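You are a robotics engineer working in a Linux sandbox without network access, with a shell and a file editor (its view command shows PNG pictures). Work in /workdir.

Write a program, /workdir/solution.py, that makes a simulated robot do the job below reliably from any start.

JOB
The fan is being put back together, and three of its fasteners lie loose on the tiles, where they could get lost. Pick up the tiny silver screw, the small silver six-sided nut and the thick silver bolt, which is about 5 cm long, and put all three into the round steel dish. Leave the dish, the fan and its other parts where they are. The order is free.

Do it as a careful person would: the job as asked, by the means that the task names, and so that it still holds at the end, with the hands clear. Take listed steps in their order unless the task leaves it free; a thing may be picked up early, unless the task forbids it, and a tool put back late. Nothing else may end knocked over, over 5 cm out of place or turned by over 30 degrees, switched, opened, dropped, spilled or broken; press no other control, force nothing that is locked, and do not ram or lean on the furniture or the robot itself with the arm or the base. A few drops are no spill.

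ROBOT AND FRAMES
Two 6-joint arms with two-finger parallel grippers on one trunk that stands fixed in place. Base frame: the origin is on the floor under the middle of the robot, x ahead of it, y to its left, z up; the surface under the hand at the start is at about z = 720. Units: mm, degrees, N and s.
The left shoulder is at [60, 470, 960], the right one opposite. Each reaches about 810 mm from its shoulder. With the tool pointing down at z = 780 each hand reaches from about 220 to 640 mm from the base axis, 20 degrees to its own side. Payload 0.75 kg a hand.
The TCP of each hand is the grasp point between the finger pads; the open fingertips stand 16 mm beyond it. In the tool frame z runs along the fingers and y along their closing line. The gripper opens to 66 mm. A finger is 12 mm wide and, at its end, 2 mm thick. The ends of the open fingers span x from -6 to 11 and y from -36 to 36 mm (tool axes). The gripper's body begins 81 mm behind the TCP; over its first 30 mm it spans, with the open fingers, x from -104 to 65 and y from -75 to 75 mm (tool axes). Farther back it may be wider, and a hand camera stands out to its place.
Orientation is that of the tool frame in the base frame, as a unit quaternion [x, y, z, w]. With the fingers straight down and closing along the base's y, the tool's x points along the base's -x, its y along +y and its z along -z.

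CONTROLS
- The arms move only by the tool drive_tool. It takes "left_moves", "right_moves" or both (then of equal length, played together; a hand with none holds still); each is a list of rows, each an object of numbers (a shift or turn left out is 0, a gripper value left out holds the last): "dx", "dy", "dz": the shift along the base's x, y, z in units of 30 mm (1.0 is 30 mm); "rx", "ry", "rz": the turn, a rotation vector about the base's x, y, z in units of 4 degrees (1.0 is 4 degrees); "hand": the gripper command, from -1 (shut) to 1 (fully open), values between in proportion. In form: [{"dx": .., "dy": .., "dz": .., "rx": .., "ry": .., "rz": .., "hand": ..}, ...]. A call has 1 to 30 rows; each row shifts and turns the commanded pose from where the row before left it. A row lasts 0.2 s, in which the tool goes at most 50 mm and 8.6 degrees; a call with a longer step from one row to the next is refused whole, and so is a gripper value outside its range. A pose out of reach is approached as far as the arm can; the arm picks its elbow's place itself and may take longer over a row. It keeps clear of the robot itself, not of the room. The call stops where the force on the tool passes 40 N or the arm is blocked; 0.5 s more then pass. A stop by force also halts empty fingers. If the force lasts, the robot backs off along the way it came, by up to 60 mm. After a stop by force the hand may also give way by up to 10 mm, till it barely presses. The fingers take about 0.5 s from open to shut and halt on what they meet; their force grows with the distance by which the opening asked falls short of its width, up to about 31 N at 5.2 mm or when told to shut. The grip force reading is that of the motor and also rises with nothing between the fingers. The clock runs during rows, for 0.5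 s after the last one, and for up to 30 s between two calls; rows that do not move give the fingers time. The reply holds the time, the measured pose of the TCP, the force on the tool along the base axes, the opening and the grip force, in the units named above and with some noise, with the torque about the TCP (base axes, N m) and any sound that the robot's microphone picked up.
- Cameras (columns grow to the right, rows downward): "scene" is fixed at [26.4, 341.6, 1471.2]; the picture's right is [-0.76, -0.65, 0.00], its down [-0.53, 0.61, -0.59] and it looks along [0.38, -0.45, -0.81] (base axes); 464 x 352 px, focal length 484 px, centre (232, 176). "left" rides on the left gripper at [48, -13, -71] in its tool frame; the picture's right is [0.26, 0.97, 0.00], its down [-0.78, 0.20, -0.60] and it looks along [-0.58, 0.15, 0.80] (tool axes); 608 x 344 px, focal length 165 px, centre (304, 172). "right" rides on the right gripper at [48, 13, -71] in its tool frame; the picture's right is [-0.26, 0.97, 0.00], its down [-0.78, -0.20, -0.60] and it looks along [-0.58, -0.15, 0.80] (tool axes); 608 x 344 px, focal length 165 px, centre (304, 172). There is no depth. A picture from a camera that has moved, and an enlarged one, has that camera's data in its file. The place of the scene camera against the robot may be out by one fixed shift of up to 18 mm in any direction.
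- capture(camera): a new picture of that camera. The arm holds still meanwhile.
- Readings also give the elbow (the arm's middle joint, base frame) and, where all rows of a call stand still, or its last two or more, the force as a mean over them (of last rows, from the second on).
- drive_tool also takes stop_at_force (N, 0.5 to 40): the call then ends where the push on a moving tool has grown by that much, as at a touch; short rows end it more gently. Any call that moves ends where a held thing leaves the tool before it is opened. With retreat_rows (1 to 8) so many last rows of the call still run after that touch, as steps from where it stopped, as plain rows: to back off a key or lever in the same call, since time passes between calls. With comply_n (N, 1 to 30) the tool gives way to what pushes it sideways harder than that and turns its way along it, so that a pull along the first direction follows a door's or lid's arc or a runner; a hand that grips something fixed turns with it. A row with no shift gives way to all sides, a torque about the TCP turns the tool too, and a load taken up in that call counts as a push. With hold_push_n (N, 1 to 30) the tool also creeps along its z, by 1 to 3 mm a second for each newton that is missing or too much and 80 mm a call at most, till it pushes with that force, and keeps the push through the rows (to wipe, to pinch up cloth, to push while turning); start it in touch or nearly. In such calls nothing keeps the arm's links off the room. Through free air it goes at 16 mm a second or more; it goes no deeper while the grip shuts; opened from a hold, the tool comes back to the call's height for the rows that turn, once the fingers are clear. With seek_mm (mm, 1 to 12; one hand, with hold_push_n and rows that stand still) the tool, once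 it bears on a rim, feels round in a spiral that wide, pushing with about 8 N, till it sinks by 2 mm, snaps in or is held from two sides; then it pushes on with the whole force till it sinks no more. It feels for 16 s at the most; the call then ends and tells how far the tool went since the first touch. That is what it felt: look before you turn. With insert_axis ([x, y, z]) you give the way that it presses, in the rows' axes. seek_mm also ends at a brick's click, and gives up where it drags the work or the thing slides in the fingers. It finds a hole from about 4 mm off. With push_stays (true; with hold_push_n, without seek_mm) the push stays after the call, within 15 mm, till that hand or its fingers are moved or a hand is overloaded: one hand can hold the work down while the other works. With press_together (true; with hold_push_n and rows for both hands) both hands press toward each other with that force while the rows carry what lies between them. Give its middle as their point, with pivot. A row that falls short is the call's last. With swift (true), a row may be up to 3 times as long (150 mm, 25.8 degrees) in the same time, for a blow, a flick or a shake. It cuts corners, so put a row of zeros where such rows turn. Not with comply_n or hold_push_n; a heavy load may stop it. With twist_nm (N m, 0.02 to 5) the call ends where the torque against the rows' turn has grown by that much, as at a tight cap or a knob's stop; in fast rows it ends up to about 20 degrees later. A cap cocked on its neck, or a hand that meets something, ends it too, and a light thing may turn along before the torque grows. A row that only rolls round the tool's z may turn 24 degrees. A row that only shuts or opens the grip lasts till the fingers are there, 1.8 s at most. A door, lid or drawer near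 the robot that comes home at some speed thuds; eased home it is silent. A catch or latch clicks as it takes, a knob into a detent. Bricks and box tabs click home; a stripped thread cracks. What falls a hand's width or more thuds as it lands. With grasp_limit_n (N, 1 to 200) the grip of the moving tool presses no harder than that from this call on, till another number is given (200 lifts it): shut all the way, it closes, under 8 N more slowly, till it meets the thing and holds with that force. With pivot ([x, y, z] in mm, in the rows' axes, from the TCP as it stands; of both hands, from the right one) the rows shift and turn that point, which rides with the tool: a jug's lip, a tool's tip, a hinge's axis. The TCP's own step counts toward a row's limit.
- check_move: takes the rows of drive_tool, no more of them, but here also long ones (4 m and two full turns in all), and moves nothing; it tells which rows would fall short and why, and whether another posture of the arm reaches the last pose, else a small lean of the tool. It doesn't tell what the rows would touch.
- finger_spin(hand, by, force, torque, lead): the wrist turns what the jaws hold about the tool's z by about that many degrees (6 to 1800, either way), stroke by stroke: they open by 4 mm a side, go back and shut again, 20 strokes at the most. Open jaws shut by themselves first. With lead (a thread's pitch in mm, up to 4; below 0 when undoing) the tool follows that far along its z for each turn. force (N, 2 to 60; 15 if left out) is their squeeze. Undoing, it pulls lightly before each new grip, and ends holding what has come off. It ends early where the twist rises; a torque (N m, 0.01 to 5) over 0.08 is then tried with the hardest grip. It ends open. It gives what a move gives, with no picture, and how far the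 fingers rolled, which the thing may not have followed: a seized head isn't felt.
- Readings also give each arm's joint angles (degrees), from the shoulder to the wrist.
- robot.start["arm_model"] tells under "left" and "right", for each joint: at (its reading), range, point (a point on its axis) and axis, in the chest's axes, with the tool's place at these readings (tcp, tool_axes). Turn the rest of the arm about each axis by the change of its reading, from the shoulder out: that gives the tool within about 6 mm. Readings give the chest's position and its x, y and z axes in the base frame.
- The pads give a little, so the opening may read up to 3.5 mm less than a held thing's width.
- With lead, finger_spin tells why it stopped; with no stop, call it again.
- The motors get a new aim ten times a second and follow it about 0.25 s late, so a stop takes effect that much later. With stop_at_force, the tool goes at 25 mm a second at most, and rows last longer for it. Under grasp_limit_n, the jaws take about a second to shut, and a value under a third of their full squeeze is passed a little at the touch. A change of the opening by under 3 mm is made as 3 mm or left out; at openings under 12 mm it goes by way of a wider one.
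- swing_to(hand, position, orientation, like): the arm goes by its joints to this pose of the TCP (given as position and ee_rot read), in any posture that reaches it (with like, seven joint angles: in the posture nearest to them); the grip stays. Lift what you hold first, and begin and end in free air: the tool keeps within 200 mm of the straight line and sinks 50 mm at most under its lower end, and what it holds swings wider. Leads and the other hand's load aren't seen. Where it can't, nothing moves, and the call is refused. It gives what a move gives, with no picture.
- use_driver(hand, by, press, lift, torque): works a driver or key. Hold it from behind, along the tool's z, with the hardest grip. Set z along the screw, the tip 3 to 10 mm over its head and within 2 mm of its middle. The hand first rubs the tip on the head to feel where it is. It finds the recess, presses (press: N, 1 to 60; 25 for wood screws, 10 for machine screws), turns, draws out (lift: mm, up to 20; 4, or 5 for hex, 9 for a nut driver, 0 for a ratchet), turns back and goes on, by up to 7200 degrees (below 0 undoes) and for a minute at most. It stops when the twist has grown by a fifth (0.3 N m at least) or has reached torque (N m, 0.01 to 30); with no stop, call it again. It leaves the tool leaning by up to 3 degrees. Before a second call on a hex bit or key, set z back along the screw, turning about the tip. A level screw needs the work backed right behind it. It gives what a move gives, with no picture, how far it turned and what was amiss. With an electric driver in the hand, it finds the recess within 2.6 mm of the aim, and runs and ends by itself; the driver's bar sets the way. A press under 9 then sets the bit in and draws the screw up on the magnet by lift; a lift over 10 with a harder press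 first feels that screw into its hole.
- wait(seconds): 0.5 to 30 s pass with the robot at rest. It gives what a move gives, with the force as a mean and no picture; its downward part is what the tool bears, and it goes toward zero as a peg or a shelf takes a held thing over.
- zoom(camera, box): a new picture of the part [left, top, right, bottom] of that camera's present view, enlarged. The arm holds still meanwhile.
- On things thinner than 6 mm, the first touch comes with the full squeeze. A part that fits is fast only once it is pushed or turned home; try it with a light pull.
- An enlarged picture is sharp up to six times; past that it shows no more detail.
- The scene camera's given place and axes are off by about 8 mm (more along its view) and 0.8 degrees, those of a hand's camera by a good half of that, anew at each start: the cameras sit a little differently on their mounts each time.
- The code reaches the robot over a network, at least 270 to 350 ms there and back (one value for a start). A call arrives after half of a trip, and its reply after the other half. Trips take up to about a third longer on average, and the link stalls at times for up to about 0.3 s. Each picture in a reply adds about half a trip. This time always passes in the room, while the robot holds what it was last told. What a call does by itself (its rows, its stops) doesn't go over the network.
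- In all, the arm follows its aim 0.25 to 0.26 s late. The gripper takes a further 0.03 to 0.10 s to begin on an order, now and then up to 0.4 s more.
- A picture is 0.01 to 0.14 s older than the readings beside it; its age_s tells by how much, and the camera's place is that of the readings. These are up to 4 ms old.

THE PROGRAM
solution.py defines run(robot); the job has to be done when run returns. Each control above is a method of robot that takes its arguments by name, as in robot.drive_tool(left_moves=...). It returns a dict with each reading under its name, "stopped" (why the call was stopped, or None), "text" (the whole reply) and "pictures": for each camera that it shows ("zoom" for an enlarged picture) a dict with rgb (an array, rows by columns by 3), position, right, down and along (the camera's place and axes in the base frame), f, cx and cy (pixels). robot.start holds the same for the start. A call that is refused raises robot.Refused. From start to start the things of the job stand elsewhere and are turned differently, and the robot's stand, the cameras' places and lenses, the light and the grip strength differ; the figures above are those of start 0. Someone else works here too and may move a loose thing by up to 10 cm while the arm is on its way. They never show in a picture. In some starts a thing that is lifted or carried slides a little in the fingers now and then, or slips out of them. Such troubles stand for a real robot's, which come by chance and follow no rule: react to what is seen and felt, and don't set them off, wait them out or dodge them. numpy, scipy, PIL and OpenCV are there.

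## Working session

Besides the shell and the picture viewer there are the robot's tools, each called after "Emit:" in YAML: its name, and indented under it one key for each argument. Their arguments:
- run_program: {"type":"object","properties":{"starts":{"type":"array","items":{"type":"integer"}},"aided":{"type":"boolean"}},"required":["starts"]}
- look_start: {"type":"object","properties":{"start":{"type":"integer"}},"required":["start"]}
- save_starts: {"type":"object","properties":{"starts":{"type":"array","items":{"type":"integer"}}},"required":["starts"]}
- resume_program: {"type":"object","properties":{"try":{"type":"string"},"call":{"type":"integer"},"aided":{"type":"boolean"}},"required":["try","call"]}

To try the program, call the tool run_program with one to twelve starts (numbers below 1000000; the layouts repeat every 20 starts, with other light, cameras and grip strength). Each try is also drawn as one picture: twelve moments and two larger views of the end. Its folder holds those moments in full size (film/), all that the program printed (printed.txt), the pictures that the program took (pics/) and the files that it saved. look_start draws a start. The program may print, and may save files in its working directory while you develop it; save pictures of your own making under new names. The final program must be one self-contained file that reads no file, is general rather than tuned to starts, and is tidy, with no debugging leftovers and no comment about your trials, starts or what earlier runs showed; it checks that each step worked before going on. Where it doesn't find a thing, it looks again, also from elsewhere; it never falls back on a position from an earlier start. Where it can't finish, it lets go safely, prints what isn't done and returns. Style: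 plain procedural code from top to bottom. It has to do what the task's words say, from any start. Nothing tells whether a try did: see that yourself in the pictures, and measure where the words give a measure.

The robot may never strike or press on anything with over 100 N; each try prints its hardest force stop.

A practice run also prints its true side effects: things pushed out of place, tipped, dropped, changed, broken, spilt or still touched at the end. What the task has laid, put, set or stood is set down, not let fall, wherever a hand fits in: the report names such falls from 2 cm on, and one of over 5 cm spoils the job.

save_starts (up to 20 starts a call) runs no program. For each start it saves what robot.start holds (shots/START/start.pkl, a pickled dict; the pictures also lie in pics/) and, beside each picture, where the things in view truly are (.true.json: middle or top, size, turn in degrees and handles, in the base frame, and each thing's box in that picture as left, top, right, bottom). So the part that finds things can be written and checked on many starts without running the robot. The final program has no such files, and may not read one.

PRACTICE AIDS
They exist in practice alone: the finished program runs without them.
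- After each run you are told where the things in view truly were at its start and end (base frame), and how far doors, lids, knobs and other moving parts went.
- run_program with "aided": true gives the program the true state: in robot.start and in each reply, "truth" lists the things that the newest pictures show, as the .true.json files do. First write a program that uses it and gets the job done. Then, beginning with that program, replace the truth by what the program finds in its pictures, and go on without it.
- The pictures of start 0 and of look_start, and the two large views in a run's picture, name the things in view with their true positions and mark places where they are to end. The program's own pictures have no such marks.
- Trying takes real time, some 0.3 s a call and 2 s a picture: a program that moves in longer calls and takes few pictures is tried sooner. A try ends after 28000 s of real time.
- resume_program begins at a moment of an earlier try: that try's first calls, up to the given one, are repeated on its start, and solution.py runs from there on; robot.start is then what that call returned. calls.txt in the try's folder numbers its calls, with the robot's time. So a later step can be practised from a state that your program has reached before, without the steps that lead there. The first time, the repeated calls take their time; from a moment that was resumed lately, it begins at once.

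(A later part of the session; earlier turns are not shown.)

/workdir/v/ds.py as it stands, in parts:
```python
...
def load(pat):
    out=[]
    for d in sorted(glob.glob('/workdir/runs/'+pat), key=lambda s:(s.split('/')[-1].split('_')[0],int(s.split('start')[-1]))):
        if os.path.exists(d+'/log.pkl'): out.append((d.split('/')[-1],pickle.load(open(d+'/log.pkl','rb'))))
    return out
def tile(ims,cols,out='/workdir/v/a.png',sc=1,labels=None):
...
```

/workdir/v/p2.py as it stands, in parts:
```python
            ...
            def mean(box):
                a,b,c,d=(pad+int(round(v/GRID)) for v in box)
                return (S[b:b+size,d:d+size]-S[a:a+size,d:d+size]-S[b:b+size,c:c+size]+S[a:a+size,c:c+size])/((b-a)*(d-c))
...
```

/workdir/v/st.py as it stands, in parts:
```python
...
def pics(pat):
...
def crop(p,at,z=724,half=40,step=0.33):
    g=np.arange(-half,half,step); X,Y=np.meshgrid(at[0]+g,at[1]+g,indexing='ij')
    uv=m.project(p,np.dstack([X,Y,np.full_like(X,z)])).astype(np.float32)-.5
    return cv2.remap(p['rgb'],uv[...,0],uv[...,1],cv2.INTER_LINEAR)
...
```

```bash
cd /workdir; sed -n 600,900p main.py
```

```text
def look_into_dish(rig, hand, kinds):
    """Those of these fasteners that are seen in the dish, from up to three sides, with places from its middle."""
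    outward = rig.dish - shoulder(hand)[:2]
    bearing, floor = np.degrees(np.arctan2(outward[1], outward[0])), TABLE_Z + FLOOR_HEIGHT
    inside = {}
    for turn, ahead, lean in ((0, -10, 15), (35, -40, 25), (-35, -20, 18)):
        tips = rig.dish + ahead * heading(np.radians(bearing + turn))
        pose = np.r_[tips, TABLE_Z + LOOK_HEIGHT, bearing + turn, lean, 0]
        pose[:2] -= outward / norm(outward) * max(arm_stretch(hand, pose) - EASY_REACH, 0)
        travel(rig, hand, pose)
        set_gap(rig, hand, FULL_GAP)
        if spot_dish(rig, hand, rig.dish, 120):
            specks = find_specks(look_at(rig, hand, [*rig.dish, floor], MEDIUM), rig.dish, 80, floor)
            found = inspect_specks(rig, hand, [at for at in specks if norm(at - rig.dish) < FLOOR_RADIUS], floor)
            keep_best(inside, {kind: dict(found[kind], at=found[kind]["at"] - rig.dish) for kind in kinds
                               if is_sure(found, kind) and norm(found[kind]["at"] - rig.dish) < FLOOR_RADIUS})
        if len(inside) == len(kinds):
            break
    return inside


# ---------------------------------------------------------------- choosing poses

def placed_at(pose, points):
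    tcp, axes = tool_frame(pose)
    return tcp + points @ axes.T


def rim_room(rig, pose, points):
    """How far the hand's points keep from the dish's wall, inside it or on their way down to the tiles beside it."""
    height, radius = points[:, 2] - pose[2], norm(points[:, :2] - rig.dish, axis=1)
    outside = np.interp(height + LOW_HEIGHT, (0, RIM_HEIGHT), (FLOOR_RADIUS, RIM_RADIUS))
    room = RIM_RADIUS - radius if pose[2] > TABLE_Z else radius - outside
    return room[height < RIM_HEIGHT + 10].min()


def hindrance(rig, hand, pose, points, others):
    """How badly the hand fits at a pose: stretched, sticking out, or near the dish's rim or other fasteners."""
    points = placed_at(pose, points)
    overhang = max(points[:, 0].max() - FREE_X, np.abs(points[:, 1]).max() - FREE_Y)
    cost = (max(arm_stretch(hand, pose) - EASY_REACH, 0) / 7) ** 2 + max(overhang, 0) / 15
    cost += (max(14 - rim_room(rig, pose, points), 0) / 3) ** 2
    for kind, thing in others.items():
        cost += (max(10 - distance_to_thing(points[points[:, 2] < pose[2] + 12], kind, thing).min(), 0) / 3) ** 2
    return cost + (pose[3] / 70) ** 2 + (pose[4] / 16) ** 2


def cheapest(hand, options, name):
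    pose = min(options, key=lambda option: option[0])[1]
    if arm_stretch(hand, pose) > FULL_REACH:
        raise RuntimeError(f"the {name} is out of the {hand} hand's reach")
    return pose


def grip_place(kind, thing):
    """Where the tips belong: at the middle, or toward the screw's head, which is what the pads meet."""
    return thing["at"] + (3.0 if kind == "screw" else 0.0) * heading(thing["angle"])


def plan_grasp(rig, hand, kind):
    """Yaw, lean and roll that close the fingers across the shank or on two flats of the nut, unlike earlier tries."""
    line_of_sight = [[PAD_X + 7 + 0.5 * up, 0, FINGER_END - up] for up in range(20, 70, 4)]
    thing, points = rig.things[kind], np.vstack([hand_points(OPENING[kind]), line_of_sight])
    others = {other: seen for other, seen in rig.things.items() if other != kind}
    period, turn = (60, 90) if kind == "nut" and not thing.get("upright") else (180, 0)
    yaws = np.arange((np.degrees(thing["angle"]) + turn) % period - 180, 181, period)
    options = []
    for yaw, skew, lean, roll in itertools.product(yaws, (0, -12, 12), range(-20, 26, 5), (0, -7, 7, -14, 14)):
        if abs(yaw + skew) <= 100:
            pose = np.r_[grip_place(kind, thing), TABLE_Z, yaw + skew, lean, roll]
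            cost = (skew / 7) ** 2 + (roll / (8 if kind == "bolt" else 4)) ** 2
            cost += sum(0.5 for angles in rig.grasps[kind] if norm(angles - pose[3:]) < 9)
            options.append((cost + hindrance(rig, hand, pose, points, others), pose))
    return cheapest(hand, options, kind)[3:]


def plan_release(rig, hand, kind):
    """A pose over the dish's floor, clear of its wall and of what already lies there."""
    ends = [[PAD_X + side * (HALF_LENGTH[kind] + RADIUS[kind]), 0, FINGER_END] for side in (-1, 1)]
    points = np.vstack([hand_points(OPENING[kind]), ends])
    others = {other: dict(thing, at=rig.dish + thing["at"]) for other, thing in rig.placed.items()}
    options = []
    for bearing, yaw, lean in itertools.product(range(0, 360, 30), range(-60, 61, 15), range(0, 26, 5)):
        pose = np.r_[rig.dish + 26 * heading(np.radians(bearing)), TABLE_Z + FLOOR_HEIGHT, yaw, lean, 0]
        crowding = sum(25 / max(distance_to_thing(pose, other, thing), 1) for other, thing in others.items())
        options.append((crowding + hindrance(rig, hand, pose, points, others), pose))
    return cheapest(hand, options, "dish")


# ---------------------------------------------------------------- the job

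def attempt(step, rig, *arguments):
    """Run a step and tell whether it worked; if it fails, say why."""
    try:
        step(rig, *arguments)
    except (RuntimeError, rig.robot.Refused) as trouble:
        print(trouble)
        return False
    return True


def holds(rig, hand, kind):
    low, high = HELD_GAP[kind]
    return low < rig.now[hand + "_finger_gap"] < high and rig.now[hand + "_grip_force"] > 4


def miss(rig, hand, kind):
    """How far the tips are off the fastener, along and across the pads."""
    pose = measured_pose(rig, hand)
    apart = grip_place(kind, rig.things[kind]) - pose[:2]
    return np.abs([apart @ heading(np.radians(pose[3] + turn)) for turn in (0, 90)])


def confirm(rig, hand, kind):
    """Make sure from straight above, or else aslant, that the fastener is there; returns the angles for its grasp."""
    at = rig.things[kind]["at"]
    rig.misses.append(at)
    try:
        pose = np.r_[at, TABLE_Z + LOOK_HEIGHT, plan_grasp(rig, hand, kind)]
    finally:
        del rig.things[kind]
    for back, lean in ((0, 0), (25, 12)):
        travel(rig, hand, pose + np.r_[-back * heading(np.radians(pose[3])), 0, 0, lean, 0])
        set_gap(rig, hand, OPENING[kind])
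        found = inspect(rig, hand, at)
        if is_sure(found, kind):
            rig.misses.pop()
            rig.things.update({other: thing for other, thing in found.items() if other not in rig.placed})
            spot_dish(rig, hand, rig.dish, 120)
            return plan_grasp(rig, hand, kind)
    raise RuntimeError(f"the {kind} is not where it was seen")


def follow(rig, hand, kind, table):
    """Look at the fastener anew; False if it is not made out."""
    before = rig.things[kind]
    thing = inspect(rig, hand, before["at"], table, expected=kind).get(kind)
    if thing is None:
        return False
    rig.things[kind] = thing
    turned = kind != "nut" and abs(np.sin(thing["angle"] - before["angle"])) > 0.45
    if turned or norm(thing["at"] - before["at"]) > 16:
        raise RuntimeError(f"the {kind} has moved")
    if np.cos(thing["angle"] - before["angle"]) < 0:    # head and tail are told apart best from high above
        thing["angle"] += np.pi
    return True


def check_way(rig, hand, kind, angles):
    """Look at the dish anew, in case it has been moved to where the hand is to go."""
    before, pose = rig.dish, np.r_[grip_place(kind, rig.things[kind]), TABLE_Z, angles]
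    spot_dish(rig, hand, rig.dish, 120)
    if norm(rig.dish - before) > 15 and rim_room(rig, pose, placed_at(pose, hand_points(OPENING[kind]))) < 8:
        raise RuntimeError("the dish has come in the way")


def hover(rig, hand, kind, angles):
    """Come down over the fastener in stages, and go on from each only when it lies under the tips."""
    for height, limit in ((LOOK_HEIGHT - 15, 16.0), (MID_HEIGHT, 9.0), (LOW_HEIGHT, 4.0)):
        for _ in range(4):
            approach(rig, hand, np.r_[grip_place(kind, rig.things[kind]), TABLE_Z + height, angles])
            check_way(rig, hand, kind, angles)
            if not follow(rig, hand, kind, TABLE_Z):
                raise RuntimeError(f"the {kind} went out of sight")
            if miss(rig, hand, kind).max() < limit:
                break
        else:
            raise RuntimeError(f"the hand did not settle over the {kind}")


def pinch(rig, hand, kind, angles):
    """Set the open fingers on the tiles round the fastener and shut them; returns the height of the tiles."""
    for slack in (1.0, 1.0, 1.3, 1.6):
        table = touch_down(rig, hand, TABLE_Z)
        follow(rig, hand, kind, table)
        if (miss(rig, hand, kind) < slack * np.array(TOLERANCE[kind])).all():
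            if attempt(set_gap, rig, hand, 0.0) and holds(rig, hand, kind):
                return table
            set_gap(rig, hand, OPENING[kind])
            break
        approach(rig, hand, np.r_[grip_place(kind, rig.things[kind]), table + LOW_HEIGHT, angles])
    raise RuntimeError(f"the fingers missed the {kind}")


def carry(rig, hand, kind, pose, step):
    drive(rig, hand, [pose], step)
    if not holds(rig, hand, kind):
        raise RuntimeError(f"the {kind} slipped out")


def set_down(rig, hand, floor):
    """Lower what is held till it touches, ease the fingers off the surface, let go and rise."""
    touch_down(rig, hand, floor)
    lowest = measured_pose(rig, hand)[2]
    for step in (8.0, 4.0, 4.0, 4.0):
        if measured_pose(rig, hand)[2] < lowest + 0.8:
            shift_height(rig, hand, step)
    set_gap(rig, hand, max(rig.now[hand + "_finger_gap"] + 9, 15))
    rise(rig, hand, LOOK_HEIGHT)


def put_in_dish(rig, hand, kind, origin):
    """Lift what has been pinched to the pose origin, carry it over the dish as last seen and set it down there."""
    carry(rig, hand, kind, origin, 15.0)
    pose = plan_release(rig, hand, kind)
    for _ in range(4):
        before = rig.dish
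        carry(rig, hand, kind, at_height(pose, origin[2]), 25.0)
        if spot_dish(rig, hand, rig.dish, 120) and norm(rig.dish - before) < 8:
            set_down(rig, hand, origin[2] - CARRY_HEIGHT + FLOOR_HEIGHT)
            return
        shift = rig.dish - before
        pose = plan_release(rig, hand, kind) if norm(shift) > 20 else pose + np.r_[shift, 0, 0, 0, 0]
    rig.dish = None
    raise RuntimeError("the dish is not where it was seen")


def put_back(rig, hand, origin):
    rise(rig, hand, CARRY_HEIGHT)
    drive(rig, hand, [origin], 25.0)
    set_down(rig, hand, origin[2] - CARRY_HEIGHT)


def transfer(rig, kind):
    """Take a fastener that has been seen to the dish, or back if it can't be set down there; returns the hand used."""
    rig.near = rig.things[kind]["at"]
    hand = nearest_hand(rig.near)
    angles = confirm(rig, hand, kind)
    rig.grasps[kind].append(angles)
    hover(rig, hand, kind, angles)
    table = pinch(rig, hand, kind, angles)
    del rig.things[kind]

    origin = raised(rig, rig.aim[hand], table + CARRY_HEIGHT)
    attempt(put_in_dish, rig, hand, kind, origin)
    for _ in range(3):
        if holds(rig, hand, kind):
            attempt(put_back, rig, hand, origin)
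    rig.near = measured_pose(rig, hand)[:2]
    return hand


def fetch(rig, kind):
    """One try for a fastener: search the tiles, take it to the dish and see what lies in there."""
    rig.tries[kind] -= 1
    if search(rig, kind):
        hand = transfer(rig, kind)
    else:
        hand, rig.tries[kind] = nearest_hand(rig.near), 0
    if rig.dish is not None:
        rig.placed = look_into_dish(rig, hand, [*rig.placed, kind])


def run(robot):
    rig = SimpleNamespace(
        robot=robot, now=robot.start,                               # the latest readings
        mount={hand: np.zeros(3) for hand in HANDS},                # each camera's shift on its mount
        lag={hand: np.r_[0, 0, 6.0, 0, 0, 0] for hand in HANDS},    # measured less commanded pose
        dish=None, things={}, placed={},                            # what was seen on the tiles and in the dish
        near=np.array([350.0, 0.0]),                                # where to search first
        grasps={kind: [] for kind in KINDS})                        # the angles used so far
    rig.aim = {hand: measured_pose(rig, hand) for hand in HANDS}    # the commanded poses
    for hand in HANDS:
        attempt(calibrate, rig, hand)

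    for last_round in (False, True):
        rig.tries = dict.fromkeys(KINDS, TRIES)
        rig.misses = []                                             # places where a closer look showed nothing
        rig.upright = last_round and "nut" not in rig.placed        # a nut that fell may stand on a flat
        while wanted := [kind for kind in KINDS if kind not in rig.placed and rig.tries[kind] > 0]:
            attempt(fetch, rig, wanted[0])

    for hand in HANDS:
        attempt(park, rig, hand)
    for kind in KINDS:
        print(f"The {kind} is in the dish." if kind in rig.placed else f"Not done: the {kind} isn't seen in the dish.")
```

```bash
cd /workdir; ls runs | tail -15; grep -v "z aim\|set_gap\|find_specks\|-> {}" runs/027_start349/trace.txt | grep -n -B5 -A1 "STOP\|out of reach" | cut -c1-220 | head -120
```

```text
025_start315
025_start327
025_start331
025_start332
025_start335
025_start338
026_start335
027_start340
027_start343
027_start349
027_start351
027_start352
027_start353
027_start355
027_start358
234-409 515.4   match_dish (pic, [ 300. -330.], 200) -> (0.31, [ 434.9 -461.9])  
235-409 515.4   spot_dish (right, [ 300. -330.], 200) -> False  
236-416 515.4 search  -> True  [43.3s]
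237-416 515.4 > confirm (right, screw)
238-416 515.4   plan_grasp (right, screw) -> [ 32. -10.   0.]  
239:417 524.8   STOP time: 524.8 | left_position: [313.2, 340.6, 987.1] | left_ee_rot: [-0.004, 1.0, -0.002, 0.003] | left_ft_force: [6.5, -1.9, 4.6] | left_ft_torque: [0.16, 0.26, 0.05] | left_finger_gap: 66.0 | left_gr
240-417 524.8   !! travel the right arm did not get there: stopped in row 6 (right hand): the force on the tool passed its limit at 41 N (the readings are from after the stop); the commanded pose is now the measured one
--
348-623 762.2   match_dish (pic, [ 560. -330.], 200) -> (0.24, [ 560. -339.])  
349-623 762.2   spot_dish (right, [ 560. -330.], 200) -> False  
350-630 762.2 search  -> True  [46.3s]
351-630 762.2 > confirm (right, screw)
352-630 762.2   plan_grasp (right, screw) -> [ 60. -15.   0.]  
353:631 772.6   STOP time: 772.6 | left_position: [314.8, 340.3, 985.0] | left_ee_rot: [-0.005, 1.0, 0.0, 0.001] | left_ft_force: [6.1, -4.1, 4.0] | left_ft_torque: [0.16, 0.31, 0.04] | left_finger_gap: 65.8 | left_grip_
354-631 772.6   !! travel the right arm did not get there: stopped in row 11 (right hand): the force on the tool passed its limit at 43 N (the readings are from after the stop); the commanded pose is now the measured one
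--
1310-2142 2590.6   spot_dish (right, [ 560. -330.], 200) -> False  
1311-2145 2590.6   find_fasteners (pic, [ 613.2 -167.2], 720.00, None, False) -> {screw:0.68@[ 646.1 -149.3]/156}  
1312-2148 2590.6 search  -> True  [46.1s]
1313-2148 2590.6 > confirm (right, screw)
1314-2148 2590.6   plan_grasp (right, screw) -> [28. -5.  0.]  
1315:2149 2599.1   STOP time: 2599.1 | left_position: [315.4, 337.3, 982.2] | left_ee_rot: [-0.007, 1.0, 0.001, -0.007] | left_ft_force: [3.4, -2.4, 3.5] | left_ft_torque: [0.17, 0.19, 0.01] | left_finger_gap: 66.0 | lef
1316-2149 2599.1   !! travel the right arm did not get there: stopped in row 6 (right hand): the force on the tool passed its limit at 42 N (the readings are from after the stop); the commanded pose is now the measured o
--
1427-2364 2866.1   match_dish (pic, [ 560. -330.], 200) -> (0.23, [ 593.  -238.6])  
1428-2364 2866.1   spot_dish (right, [ 560. -330.], 200) -> False  
1429-2373 2866.1 search  -> True  [52.3s]
1430-2373 2866.1 > confirm (right, screw)
1431-2373 2866.1   plan_grasp (right, screw) -> [30. -5.  0.]  
1432:2374 2877.8   STOP time: 2877.8 | left_position: [315.7, 336.6, 979.9] | left_ee_rot: [-0.008, 1.0, 0.003, -0.011] | left_ft_force: [3.2, -3.5, 2.0] | left_ft_torque: [0.17, 0.21, 0.01] | left_finger_gap: 66.0 | lef
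1433-2374 2877.8   !! travel the right arm did not get there: stopped in row 6 (right hand): the force on the tool passed its limit at 49 N (the readings are from after the stop); the commanded pose is now the measured o
--
2074-3326 4046.3   approach (right, [ 251.9 -208.8  780.    73.     0.     0. ]) -> None err [-1.1 -2.5 -0.4 -0.4  0.6  0. ] 
2075-3327 4046.3   match_dish (pic, [398.1 194.4], 120) -> (0.35, [388.4 186.1])  
2076-3327 4046.3   spot_dish (right, [398.1 194.4], 120) -> True  
2077-3328 4046.3   find_fasteners (pic, [ 251.9 -208.8], 720.00, bolt, False) -> {bolt:0.85@[ 249.1 -206. ]/79, screw:0.70@[ 209.8 -176.3]/285}  
2078-3328 4046.3   miss (right, bolt) -> [4.6 3.2]  
2079:3329 4050.4   STOP time: 4050.4 | left_position: [315.4, 336.6, 978.6] | left_ee_rot: [-0.01, 1.0, 0.004, -0.011] | left_ft_force: [-0.3, 0.1, -0.7] | left_ft_torque: [-0.03, 0.01, 0.02] | left_finger_gap: 22.4 | le
2080:3329 4050.4   !! approach the right arm did not get there: out of reach
2081:3329 4050.4   !! hover the right arm did not get there: out of reach
2082:3329 4050.4 PRINT the right arm did not get there: out of reach
2083-3329 4050.4 > search (bolt)
```

```bash
cd /workdir; cat dev.py; cat solution.py
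```

```text
"""development wrapper: logs everything main.py does"""
import sys, pickle, time, traceback, importlib.util, numpy as np
np.set_printoptions(precision=1,suppress=True,linewidth=200)
spec=importlib.util.spec_from_file_location('main','/workdir/main.py'); m=importlib.util.module_from_spec(spec); spec.loader.exec_module(m)
LOG=[]; TXT=[]; S={'truth':{},'n':0,'rig':None,'t':0,'stack':[]}
NAMES={'pivot nut':'nut','plate screw':'screw','pivot bolt':'bolt','steel parts dish':'dish'}
def say(*a): TXT.append('%3d %5.1f '%(S['n'],S['t'])+'  '*len(S['stack'])+' '.join(str(x) for x in a))
def note(r):
    for t in r.get('truth') or []:
        if t['name'] in NAMES: S['truth'][NAMES[t['name']]]=np.array(t['centre'])
    if 'time' in r: S['t']=r['time']
class Proxy:
    def __init__(s,r): s.r=r; s.start=r.start; s.Refused=r.Refused; note(r.start)
    def __getattr__(s,k):
        def f(**a):
            r=getattr(s.r,k)(**a); S['n']+=1; note(r)
            if k=='drive_tool':
                h='left' if 'left_moves' in a else 'right'
                LOG.append(dict(tag='move',n=S['n'],hand=h,aim=S['rig'].aim[h].copy() if S['rig'] else None,rep=r,stack=list(S['stack'])))
                if r['stopped'] or 'out of reach' in r['text']: say('STOP',r['text'].replace('\n',' | ')[:260])
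                if S['stack'] and S['stack'][-1] in('touch_down','set_down'):
                    say('z aim %.1f'%S['rig'].aim[h][2],np.array(r[h+'_position']),'F',np.array(r[h+'_ft_force']),'gap',r[h+'_finger_gap'])
            return r
        return f
def show(v):
    if isinstance(v,dict) and 'score' in v: return '%.2f@%s/%d'%(v['score'],v['at'],np.degrees(v['angle']))+'U'*('upright' in v)
    if isinstance(v,dict): return '{'+', '.join('%s:%s'%(k,show(x)) for k,x in v.items())+'}' if 'rgb' not in v else 'pic'
    if isinstance(v,(list,tuple)): return '('+', '.join(show(x) for x in v)+')'
    if isinstance(v,(float,np.floating)): return '%.2f'%v
    if isinstance(v,np.ndarray) and v.size>12: return 'arr'
    return str(v)
def wrap(name,before=False,nest=False):
    if not hasattr(m,name): return
    f=getattr(m,name)
    def g(*a,**k):
        b=list(a)
        if a and hasattr(a[0],'robot'): S['rig']=a[0]; b=b[1:]
        if before: say('>',name,show(b))
        if nest: S['stack'].append(name)
        t=time.process_time()
        try: r=f(*a,**k)
        except RuntimeError as e: say('!!',name,e); raise
        finally:
            if nest: S['stack'].pop()
        if name=='take_picture':
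            LOG.append(dict(tag='pic',n=S['n'],hand=a[1],pic=r,T=dict(S['truth']),stack=list(S['stack'])))
            return r
        if b and isinstance(b[0],dict) and 'rgb' in b[0]:
            for e in LOG[::-1]:
                if e['tag']=='pic': e.setdefault('calls',[]).append((name,b[1:],r)); break
        extra=''
        if name=='approach': extra='err %s'%(m.measured_pose(a[0],a[1])-a[2])
        if name=='set_gap': extra='gap %s'%a[0].now[a[1]+'_finger_gap']
        if r is not None or not before: say(name,'' if before else show(b),'->',show(r),extra,'[%.1fs]'%(time.process_time()-t) if time.process_time()-t>1 else '')
        return r
    setattr(m,name,g)
for n in 'search confirm hover pinch put_in_dish set_down touch_down calibrate look_into_dish'.split(): wrap(n,True,True)
for n in 'take_picture fit_mount match_dish find_fasteners find_specks spot_dish plan_grasp plan_release approach travel miss set_gap'.split(): wrap(n)
def pr(*a): say('PRINT',*a); print(*a)
m.print=pr
def run(robot):
    p=Proxy(robot); prepare(p); say('truth',show(S['truth']))
    try: m.run(p)
    except Exception: say(traceback.format_exc()); traceback.print_exc()
    say('truth',show(S['truth']))
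    pickle.dump(LOG,open('log.pkl','wb')); open('trace.txt','w').write('\n'.join(TXT)+'\n')

import os
if os.path.exists('/workdir/v/drop.flag'):
    _carry=m.carry; DONE={}
    def carry(rig,hand,kind,pose,step):
        DONE[kind]=DONE.get(kind,0)+1
        mode=(int(abs(rig.robot.start['left_position'][0])*10)+m.KINDS.index(kind))%3
        if kind=='nut' and DONE[kind]==(1 if mode==0 else 2):
            frac={0:0.6,1:0.25,2:0.5}[mode]
            m.drive(rig,hand,[rig.aim[hand]+frac*(pose-rig.aim[hand])],step,rest=0)
            say('DROP',kind,mode,m.measured_pose(rig,hand))
            m.play(rig,hand,[{'hand':-0.3},{},{},{'hand':-1.0},{}])
        return _carry(rig,hand,kind,pose,step)
    m.carry=carry
if os.path.exists('/workdir/v/press.flag'):
    m.upward_force=lambda rig,hand: 0.0

def fresh_start(p):
    r=dict(p.r.drive_tool(left_moves=[{}],right_moves=[{}])); note(r)
    r['pictures']={c:(lambda q:(note(q),q['pictures'][c])[1])(p.r.capture(camera=c)) for c in ('left','right')}
    p.start=r
def prepare(p):
    """dev only: resumed starts, and dragging the dish next to a fastener"""
    from types import SimpleNamespace
    if 'arm_model' not in p.start or 'left_position' not in p.start or 'left' not in p.start.get('pictures',{}) or p.start.get('time',0)>1: return fresh_start(p)
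    if not os.path.exists('/workdir/v/drag.flag'): return
    rng=np.random.default_rng(int(abs(p.start['left_position'][0])*1000+p.start['pictures']['left']['rgb'].sum()))
    kind=open('/workdir/v/drag.flag').read().split(); kind=kind[rng.integers(len(kind))]
    T=S['truth']; at={'nut':T['nut'][:2],'bolt':T['bolt'][:2],'screw':T['bolt'][:2]+[42,310]}[kind]
    u=at-T['dish'][:2]; b=np.arctan2(u[1],u[0])+rng.uniform(-0.5,0.5); dist=rng.uniform(75,92)+(10 if kind=='bolt' else 0)
    target=at-dist*m.heading(b); hand='right' if kind=='bolt' else 'left'
    rig=SimpleNamespace(robot=p.r,now=p.start,dish=None); rig.aim={h:m.measured_pose(rig,h) for h in m.HANDS}
    dish=T['dish'][:2].copy(); way=(target-dish)/np.linalg.norm(target-dish)
    m.travel(rig,hand,np.r_[dish+30*way,830,0,10,0]); m.set_gap(rig,hand,0)
    m.drive(rig,hand,[np.r_[dish+30*way,741,0,10,0],np.r_[target+50*way,741,0,10,0]],8.0)
    for _ in range(5):
        note(p.r.capture(camera=hand)); err=(target-T['dish'][:2])@way
        if err<1.5: break
        m.drive(rig,hand,[rig.aim[hand]+np.r_[0.8*err*way,0,0,0,0]],4.0)
    m.drive(rig,hand,[rig.aim[hand]-np.r_[30*way,0,0,0,0]],10.0); m.park(rig,hand); m.set_gap(rig,hand,66)
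    fresh_start(p); u=at-T['dish'][:2]
    pr('STAGED',kind,'dist %.0f bearing %.0f'%(np.linalg.norm(u),np.degrees(np.arctan2(u[1],u[0]))),'dish',T['dish'])
import sys; sys.path.insert(0,'/workdir')
from dev import run
```

```bash
cd /workdir; grep -n "screw:0\.[6-9]" runs/027_start349/trace.txt | cut -c1-200 | awk 'NR<=40'; cat v/st.py; ls runs/027_start349; head -5 runs/027_start349/trace.txt
```

```text
20:  9  39.0   find_fasteners (pic, [215.8 236.2], 720.00, None, False) -> {screw:0.66@[217.  236.5]/180}  
21: 10  39.0   find_fasteners (pic, [235.2 224.8], 720.00, None, False) -> {screw:0.64@[217.  236.5]/180}  
32: 20  50.0   find_fasteners (pic, [ 249.8 -153.8], 720.00, None, False) -> {screw:0.63@[ 237.2 -142.5]/103}  
49: 33  72.1   find_fasteners (pic, [503.  247.6], 720.00, None, False) -> {nut:0.61@[518.6 258.4]/-14, screw:0.65@[477.1 239.5]/353}  
129: 91 135.6   find_fasteners (pic, [476.3 129.2], 734.00, None, False) -> {screw:0.68@[441.3 110.2]/6}  
145:101 153.8   find_fasteners (pic, [449.8 232.2], 720.00, None, False) -> {screw:0.66@[475.9 187. ]/324}  
160:114 167.1   find_fasteners (pic, [623.8 229.8], 720.00, None, False) -> {screw:0.78@[627.  229.4]/349}  
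162:116 167.1   find_fasteners (pic, [641.8 231.8], 720.00, None, False) -> {screw:0.66@[627.5 229. ]/0}  
172:124 179.4   find_fasteners (pic, [653.8 240.8], 720.00, None, False) -> {screw:0.67@[658.  238.3]/345}  
197:144 199.7   find_fasteners (pic, [515.2 -57.8], 720.00, None, False) -> {screw:0.69@[514.3 -63.1]/245}  
223:166 223.8   find_fasteners (pic, [ 248.8 -152.8], 720.00, None, False) -> {screw:0.66@[ 241.9 -138.1]/96}  
231:172 233.0   find_fasteners (pic, [ 379.2 -435.8], 720.00, None, False) -> {screw:0.66@[ 377.7 -438. ]/59}  
236:177 233.0   find_fasteners (pic, [ 374.2 -453.2], 720.00, None, False) -> {screw:0.67@[ 377.3 -438.5]/59}  
250:189 245.1   find_fasteners (pic, [ 514.2 -395.8], 720.00, None, False) -> {screw:0.65@[ 516.  -416.3]/135}  
278:208 275.4   find_fasteners (pic, [652.8 238.8], 720.00, None, False) -> {screw:0.62@[657.1 237.1]/182}  
287:215 282.4   find_fasteners (pic, [630.8 229.2], 720.00, None, False) -> {screw:0.69@[627.3 229.1]/341}  
300:226 296.3   find_fasteners (pic, [453.8 232.2], 720.00, None, False) -> {screw:0.67@[476.5 186.6]/345}  
373:288 369.6   find_fasteners (pic, [ 250.2 -155.8], 720.00, None, False) -> {screw:0.63@[ 242.  -139.2]/156}  
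381:294 377.6   find_fasteners (pic, [ 378.2 -437.2], 720.00, None, False) -> {screw:0.64@[ 377.7 -437.8]/59}  
384:297 377.6   find_fasteners (pic, [ 403.2 -419.8], 720.00, None, False) -> {screw:0.66@[ 377.4 -438. ]/59}  
387:300 377.6   find_fasteners (pic, [ 385.8 -459.8], 720.00, None, False) -> {screw:0.64@[ 377.8 -438.1]/59}  
426:328 415.9   find_fasteners (pic, [517.2 225.2], 720.00, None, False) -> {screw:0.62@[491.6 227.2]/302}  
433:333 425.1   find_fasteners (pic, [450.2 232.8], 720.00, None, False) -> {screw:0.68@[476.1 186.9]/171}  
438:338 425.1   find_fasteners (pic, [503.2 222.8], 720.00, None, False) -> {nut:0.84@[476.7 181. ]/27, screw:0.64@[490.3 238.4]/152}  
494:385 483.8   find_fasteners (pic, [ 626.8 -173.2], 720.00, None, False) -> {screw:0.65@[ 647.2 -149.9]/160}  
512:399 502.6   find_fasteners (pic, [ 378.8 -437.2], 720.00, None, False) -> {screw:0.66@[ 377.5 -438. ]/59}  
515:402 502.6   find_fasteners (pic, [ 402.2 -420.2], 720.00, None, False) -> {screw:0.62@[ 381.4 -434. ]/221}  
520:407 502.6   find_fasteners (pic, [ 386.8 -459.2], 720.00, None, False) -> {screw:0.68@[ 381.7 -433.8]/212}  
545:422 528.3   find_fasteners (pic, [ 379.2 -436.2], 720.00, None, False) -> {screw:0.62@[ 377.5 -437.8]/59}  
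551:428 528.3   find_fasteners (pic, [ 386.8 -457.8], 720.00, None, False) -> {screw:0.65@[ 382.9 -431.8]/208}  
594:463 571.4   find_fasteners (pic, [ 248.8 -154.2], 720.00, None, False) -> {screw:0.81@[ 244.4 -137.5]/107}  
622:486 600.6   find_fasteners (pic, [216.2 235.8], 720.00, None, False) -> {screw:0.65@[218. 236.]/180}  
623:487 600.6   find_fasteners (pic, [235.2 224.8], 720.00, None, False) -> {screw:0.68@[217.7 236.2]/186}  
638:498 614.0   find_fasteners (pic, [448.8 232.8], 720.00, None, False) -> {screw:0.69@[475.5 187.7]/331}  
652:510 626.2   find_fasteners (pic, [223.8 399.2], 720.00, None, False) -> {screw:0.64@[225.5 399.2]/188}  
665:518 638.4   find_fasteners (pic, [217.7 236.2], 720.00, None, False) -> {screw:0.66@[223.4 236.2]/23}  
693:537 659.7   find_fasteners (pic, [449.8 232.8], 720.00, None, False) -> {screw:0.67@[476.6 187. ]/165}  
694:538 659.7   find_fasteners (pic, [469.8 232.8], 720.00, None, False) -> {screw:0.67@[476.3 186.7]/345}  
710:553 674.8   find_fasteners (pic, [ 241.8 -174.8], 720.00, None, False) -> {screw:0.64@[ 240.3 -139.9]/311}  
760:596 725.4   find_fasteners (pic, [517.8 225.8], 720.00, None, False) -> {screw:0.62@[488.7 229.2]/323}  
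import sys; from ds import *
sys.path.insert(0,'/workdir'); import main as m
np.set_printoptions(precision=1,suppress=True,linewidth=200)
def pics(pat):
    for n,L in load(pat):
        T0=None
        for e in L:
            if e['tag']=='pic':
                if T0 is None and 'bolt' in e['T']: T0=e['T']['bolt']+[42,310,-3]
                if T0 is not None: e['T'].setdefault('screw',T0)
                e['run']=n
                yield e
def crop(p,at,z=724,half=40,step=0.33):
    g=np.arange(-half,half,step); X,Y=np.meshgrid(at[0]+g,at[1]+g,indexing='ij')
    uv=m.project(p,np.dstack([X,Y,np.full_like(X,z)])).astype(np.float32)-.5
    return cv2.remap(p['rgb'],uv[...,0],uv[...,1],cv2.INTER_LINEAR)
if __name__=='__main__':
    sc={}; ims=[];lab=[]
    for e in pics(sys.argv[1]):
        for name,a,r in e.get('calls',[]):
            if name=='find_fasteners':
                ctx=e['stack'][0] if e['stack'] else '-'
                for k,t in r.items():
                    ok=k in e['T'] and np.linalg.norm(t['at']-e['T'][k][:2])<(45 if ctx=='search' else 25)
                    sc.setdefault((ctx,k,ok),[]).append(int(t['score']*100))
                    if not ok: ims.append(crop(e['pic'],t['at'],a[2]+4)); lab.append('%s %d %s %.2f %d,%d'%(e['run'][9:],e['n'],k,t['score'],*t['at']))
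    for k in sorted(sc): print(k,sorted(sc[k]))
    if ims: tile(ims[:48],8,labels=lab,sc=0.8)
calls.txt
film
film.png
log.pkl
pics
printed.txt
solution.py
trace.txt
  0   0.0 travel (left, [388.6  72.7 830.    0.   10.    0. ]) -> None  
  0   0.0 set_gap (left, 0) -> None gap 0.0 
  0   0.0 set_gap (left, 66) -> None gap 65.9 
  0  29.2 PRINT STAGED nut dist 79 bearing 86 dish [430. 181. 741.]
  0  29.2 truth {dish:[430. 181. 741.], nut:[515. 265. 723.], bolt:[ 363. -100.  725.]}
```

View /workdir/runs/027_start349/film.png

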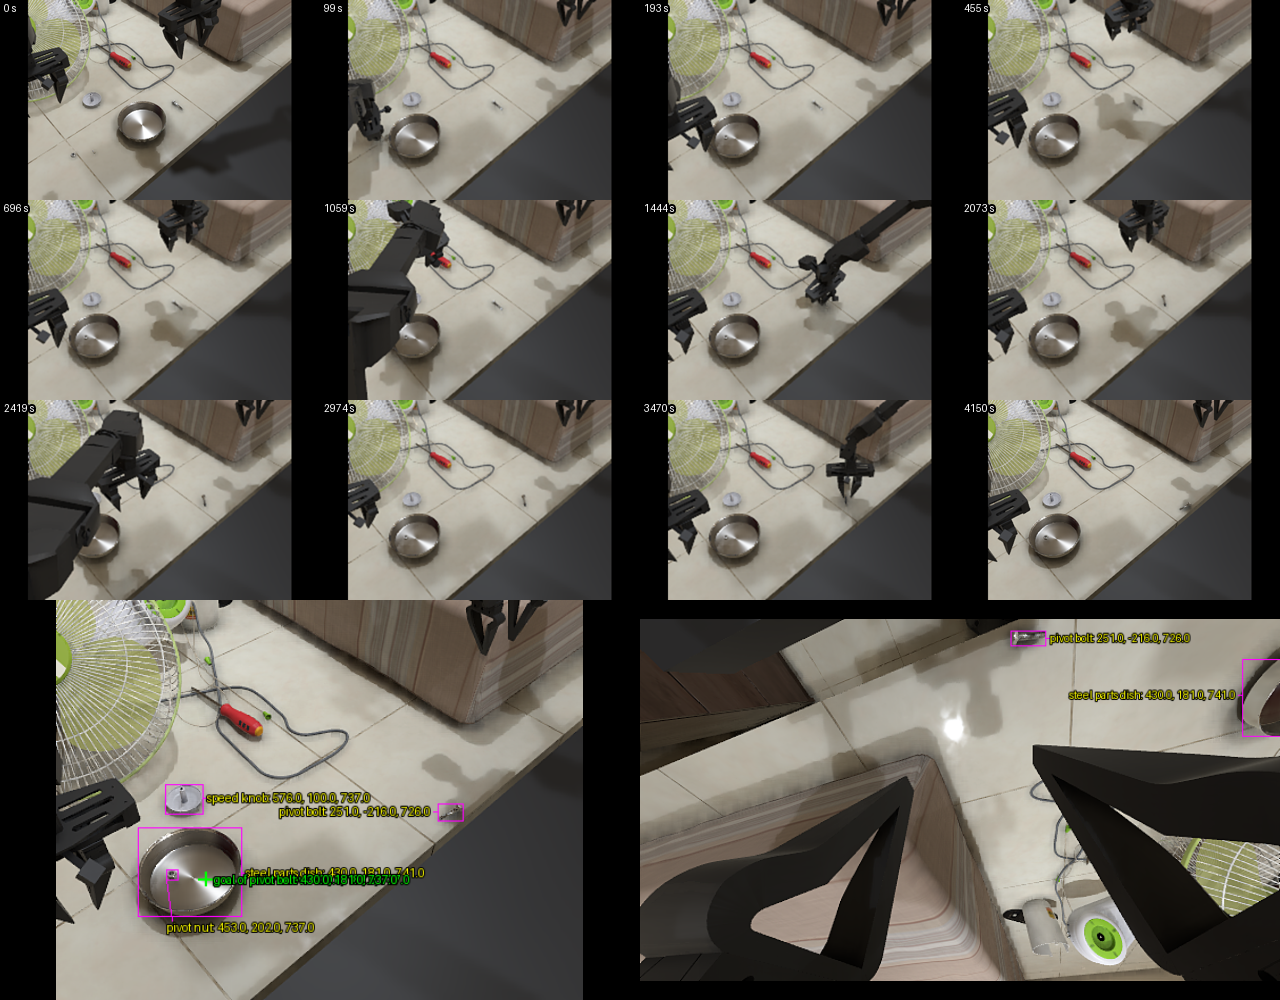

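```bash
cd /workdir; grep -n -A1 "> confirm (right, screw)\|> confirm (left, screw)" runs/027_start349/trace.txt | cut -c1-160 | head -60; ls shots | head -50; cat shots/9/pics/*scene.true.json | python3 -c "
import json,sys
d=json.load(sys.stdin)
for t in (d if isinstance(d,list) else d.get('things',d)): print(t)
"
```

```text
262:197 256.2 > confirm (left, screw)
263-197 256.2   plan_grasp (left, screw) -> [-11.  20.   0.]  
--
400:309 389.7 > confirm (left, screw)
401-309 389.7   plan_grasp (left, screw) -> [-19.  20.   0.]  
--
533:416 515.4 > confirm (right, screw)
534-416 515.4   plan_grasp (right, screw) -> [ 32. -10.   0.]  
--
661:515 630.7 > confirm (left, screw)
662-515 630.7   plan_grasp (left, screw) -> [6. 0. 0.]  
--
801:630 762.2 > confirm (right, screw)
802-630 762.2   plan_grasp (right, screw) -> [ 60. -15.   0.]  
--
933:733 882.8 > confirm (left, screw)
934-733 882.8   plan_grasp (left, screw) -> [0. 0. 0.]  
--
1068:843 1010.4 > confirm (left, screw)
1069-843 1010.4   plan_grasp (left, screw) -> [-32.  10.  -7.]  
--
1211:958 1143.6 > confirm (left, screw)
1212-958 1143.6   plan_grasp (left, screw) -> [6. 0. 0.]  
--
2359:1816 2184.8 > confirm (left, screw)
2360-1816 2184.8   plan_grasp (left, screw) -> [-24.  20.   0.]  
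--
2499:1929 2320.5 > confirm (left, screw)
2500-1929 2320.5   plan_grasp (left, screw) -> [-13.  20.   0.]  
--
2634:2038 2457.0 > confirm (left, screw)
2635-2038 2457.0   plan_grasp (left, screw) -> [4. 0. 0.]  
--
2768:2148 2590.6 > confirm (right, screw)
2769-2148 2590.6   plan_grasp (right, screw) -> [28. -5.  0.]  
--
2904:2255 2718.8 > confirm (left, screw)
2905-2255 2718.8   plan_grasp (left, screw) -> [-90.   0.   0.]  
--
3043:2373 2866.1 > confirm (right, screw)
3044-2373 2866.1   plan_grasp (right, screw) -> [30. -5.  0.]  
--
3381:2648 3184.0 > confirm (left, screw)
3382-2648 3184.0   plan_grasp (left, screw) -> [-69.   0. -14.]  
--
3520:2760 3319.4 > confirm (left, screw)
3521-2760 3319.4   plan_grasp (left, screw) -> [81.  0.  0.]  
0
1
10
11
12
13
14
15
16
17
18
19
2
3
4
5
6
7
8
9
{'name': 'steel parts dish', 'centre': [377.0, 45.0, 741.0], 'size': [150.0, 146.0, 42.0], 'yaw': 123.0, 'tilt': 0, 'foot_top_z': [720.0, 762.0], 'box': [150, 216, 242, 294]}
{'name': 'pivot nut', 'centre': [435.0, 260.0, 723.0], 'size': [15.0, 13.0, 6.0], 'yaw': 129.0, 'tilt': 0, 'foot_top_z': [720.0, 726.0], 'box': [322, 301, 332, 311]}
{'name': 'pivot bolt', 'centre': [363.0, -100.0, 725.0], 'size': [15.0, 13.0, 46.0], 'yaw': -90.0, 'tilt': 94, 'foot_top_z': [717.0, 733.0], 'box': [108, 239, 121, 262]}
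{'name': 'speed knob', 'centre': [576.0, 100.0, 737.0], 'size': [62.0, 62.0, 35.0], 'yaw': -50.0, 'tilt': 180, 'foot_top_z': [720.0, 755.0], 'handles': [[576.0, 100.0, 727.0]]}
{'name': 'front guard', 'centre': [793.0, 179.0, 930.0], 'size': [439.0, 448.0, 78.0], 'yaw': 18.0, 'tilt': 39, 'foot_top_z': [713.0, 1148.0]}
{'name': 'fan rotor', 'centre': [815.0, 178.0, 899.0], 'moves': 'turns', 'axis': [0.6, -0.17, -0.78], 'pivot': [813.0, 179.0, 902.0], 'now': 0.0, 'shut_open': [0.0, 360.0]}
```

```bash
cd /workdir/v; cat ds.py; cat > gc.py <<'E'
import sys; from st import *
rows=[]
for pat in sys.argv[1:]:
    ref={}; last=None
    for e in pics(pat):
        if e['run']!=last: ref={}; last=e['run']
        p=e['pic']
        if e['stack'][:1]!=['search']: continue
        for name,a,r in e.get('calls',[]):
            if name=='find_specks':
                px=p['rgb'].reshape(-1,3).astype(float); g=px.mean(1); lo,hi=np.percentile(g[g<215],(65,85))
                c=np.median(px[(g>=lo)&(g<=hi)],0)
                ref.setdefault(e['hand'],c); coarse=p; cur=c
            if name=='find_fasteners':
                for k,t in r.items():
                    ok=k in e['T'] and np.linalg.norm(t['at']-e['T'][k][:2])<45
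                    c=np.median(crop(coarse,t['at'],720,20,2.0).reshape(-1,3),0)
                    d=np.log(c+10)-np.log(ref[e['hand']]+10)
                    rows.append((e['run'],e['n'],e['hand'],k,ok,t['score'],*t['at'],d.mean(),d[0]-d[1],d[1]-d[2]))
import pickle; pickle.dump(rows,open('gc.pkl','wb'))
T=np.array([r[8:] for r in rows if r[4]])
print('true',len(T)); print(np.percentile(T,[0,1,5,50,95,99,100],axis=0).round(3).tolist())
seen=set()
for r in rows:
    key=(r[0],int(r[6]//30),int(r[7]//30))
    if not r[4] and key not in seen and (r[7]<-250 or r[6]>600): seen.add(key); print(r[0],r[1],r[2],r[3],'%.2f %4d %4d  b %.2f rg %.3f gb %.3f'%r[5:])
E
mv gc.py gcol.py; python3 gcol.py '027_*' '023_*' '024_*' '021_*' 2>&1 | tail -70
```

```text
import pickle, glob, numpy as np, cv2, os
def load(pat):
    out=[]
    for d in sorted(glob.glob('/workdir/runs/'+pat), key=lambda s:(s.split('/')[-1].split('_')[0],int(s.split('start')[-1]))):
        if os.path.exists(d+'/log.pkl'): out.append((d.split('/')[-1],pickle.load(open(d+'/log.pkl','rb'))))
    return out
def tile(ims,cols,out='/workdir/v/a.png',sc=1,labels=None):
    ims=[np.ascontiguousarray(cv2.resize(i,None,fx=sc,fy=sc,interpolation=cv2.INTER_AREA)) for i in ims]
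    H=max(i.shape[0] for i in ims); W=max(i.shape[1] for i in ims)
    M=np.zeros(((len(ims)+cols-1)//cols*H,cols*W,3),np.uint8)
    for k,i in enumerate(ims):
        if i.ndim==2: i=cv2.cvtColor(i,cv2.COLOR_GRAY2RGB)
        if labels: cv2.putText(i,str(labels[k]),(2,11),0,0.38,(255,255,0),1)
        M[k//cols*H:k//cols*H+i.shape[0],k%cols*W:k%cols*W+i.shape[1]]=i
    cv2.imwrite(out,M[:,:,::-1])
true 433
[[-2.96, -0.063, -0.154], [-2.787, -0.048, -0.09], [-2.652, -0.035, -0.072], [0.002, -0.005, -0.009], [0.322, 0.031, 0.042], [0.415, 0.06, 0.081], [0.568, 0.091, 0.116]]
027_start343 118 left screw 0.66  639  190  b -0.18 rg 0.009 gb 0.033
027_start343 632 left nut 0.66  615   10  b 0.02 rg -0.024 gb -0.086
027_start349 114 left screw 0.78  626  229  b -0.14 rg 0.012 gb 0.036
027_start349 124 left screw 0.67  658  238  b 0.03 rg -0.001 gb 0.012
027_start349 172 right screw 0.66  377 -438  b -0.52 rg 0.040 gb 0.020
027_start349 189 right screw 0.65  516 -416  b -0.69 rg 0.120 gb 0.100
027_start349 385 right screw 0.65  647 -149  b -0.60 rg -0.102 gb 0.018
027_start349 1926 right screw 0.62  242 -405  b -0.76 rg 0.070 gb 0.115
027_start349 1979 right screw 0.67  677 -137  b -0.13 rg 0.011 gb 0.020
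027_start349 2593 left screw 0.64  645  257  b -0.13 rg 0.006 gb 0.045
023_start311 84 right screw 0.63  494 -264  b -0.49 rg -0.021 gb -0.050
024_start316 69 right screw 0.69  555 -318  b -2.83 rg 0.053 gb -0.023
021_start232 55 right screw 0.72  365 -514  b -2.82 rg 0.036 gb -0.048
021_start232 77 left screw 0.67  615  160  b 0.29 rg 0.020 gb 0.009
021_start279 43 right screw 0.73  367 -393  b -0.74 rg 0.035 gb 0.030
```

```bash
cd /workdir/v; cat > lay.py <<'E'
import json,glob,numpy as np,cv2
from ds import tile
ims=[]
for s in range(20):
    T={}
    for f in glob.glob(f'/workdir/shots/{s}/pics/*.true.json'):
        d=json.load(open(f))
        for t in (d if isinstance(d,list) else d.get('things',d)): T[t['name']]=t['centre']
    print(s,{k.split()[-1]:[int(x) for x in v[:2]] for k,v in T.items() if k.split()[-1] in('dish','nut','bolt','screw','knob')})
    ims.append(cv2.imread(glob.glob(f'/workdir/shots/{s}/pics/*scene.png')[0])[:,:,::-1])
tile(ims,5,sc=0.6,labels=list(range(20)))
E
python3 lay.py
```

```text
0 {'dish': [381, 12], 'nut': [376, 225], 'bolt': [413, -150], 'knob': [626, 50]}
1 {'dish': [372, -25], 'nut': [464, 184], 'bolt': [413, -150]}
2 {'dish': [310, -10], 'nut': [529, 360], 'bolt': [363, -150], 'knob': [576, 50]}
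3 {'dish': [317, -15], 'nut': [451, 186], 'bolt': [363, -150], 'knob': [576, 50]}
4 {'dish': [373, -6], 'nut': [505, 237], 'bolt': [413, -100], 'knob': [626, 100]}
5 {'dish': [422, 1], 'nut': [523, 314], 'bolt': [413, -150], 'knob': [626, 50]}
6 {'dish': [353, -27], 'nut': [395, 371], 'bolt': [363, -150], 'knob': [576, 50]}
7 {'dish': [386, -75], 'nut': [434, 168], 'bolt': [413, -200]}
8 {'dish': [366, -33], 'nut': [449, 240], 'bolt': [413, -200], 'knob': [626, 0]}
9 {'dish': [377, 45], 'nut': [435, 260], 'bolt': [363, -100], 'knob': [576, 100]}
10 {'dish': [304, -21], 'nut': [444, 262], 'bolt': [363, -200], 'knob': [576, 0]}
11 {'dish': [315, -27], 'nut': [354, 141], 'bolt': [363, -150], 'knob': [576, 50]}
12 {'screw': [405, 110], 'dish': [324, -28], 'nut': [518, 153], 'bolt': [363, -200], 'knob': [576, 0]}
13 {'dish': [314, 15], 'nut': [314, 265], 'bolt': [363, -150], 'knob': [576, 50]}
14 {'dish': [365, 21], 'nut': [398, 294], 'bolt': [363, -150], 'knob': [576, 50]}
15 {'dish': [320, 4], 'nut': [382, 127], 'bolt': [363, -150]}
16 {'dish': [374, 3], 'nut': [563, 190], 'bolt': [413, -200], 'knob': [626, 0]}
17 {'dish': [306, -20], 'nut': [316, 278], 'bolt': [363, -150], 'knob': [576, 50]}
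18 {'dish': [382, -3], 'nut': [458, 163], 'bolt': [363, -150], 'knob': [576, 50]}
19 {'dish': [330, 65], 'nut': [480, 322], 'bolt': [363, -100], 'knob': [576, 100]}
```

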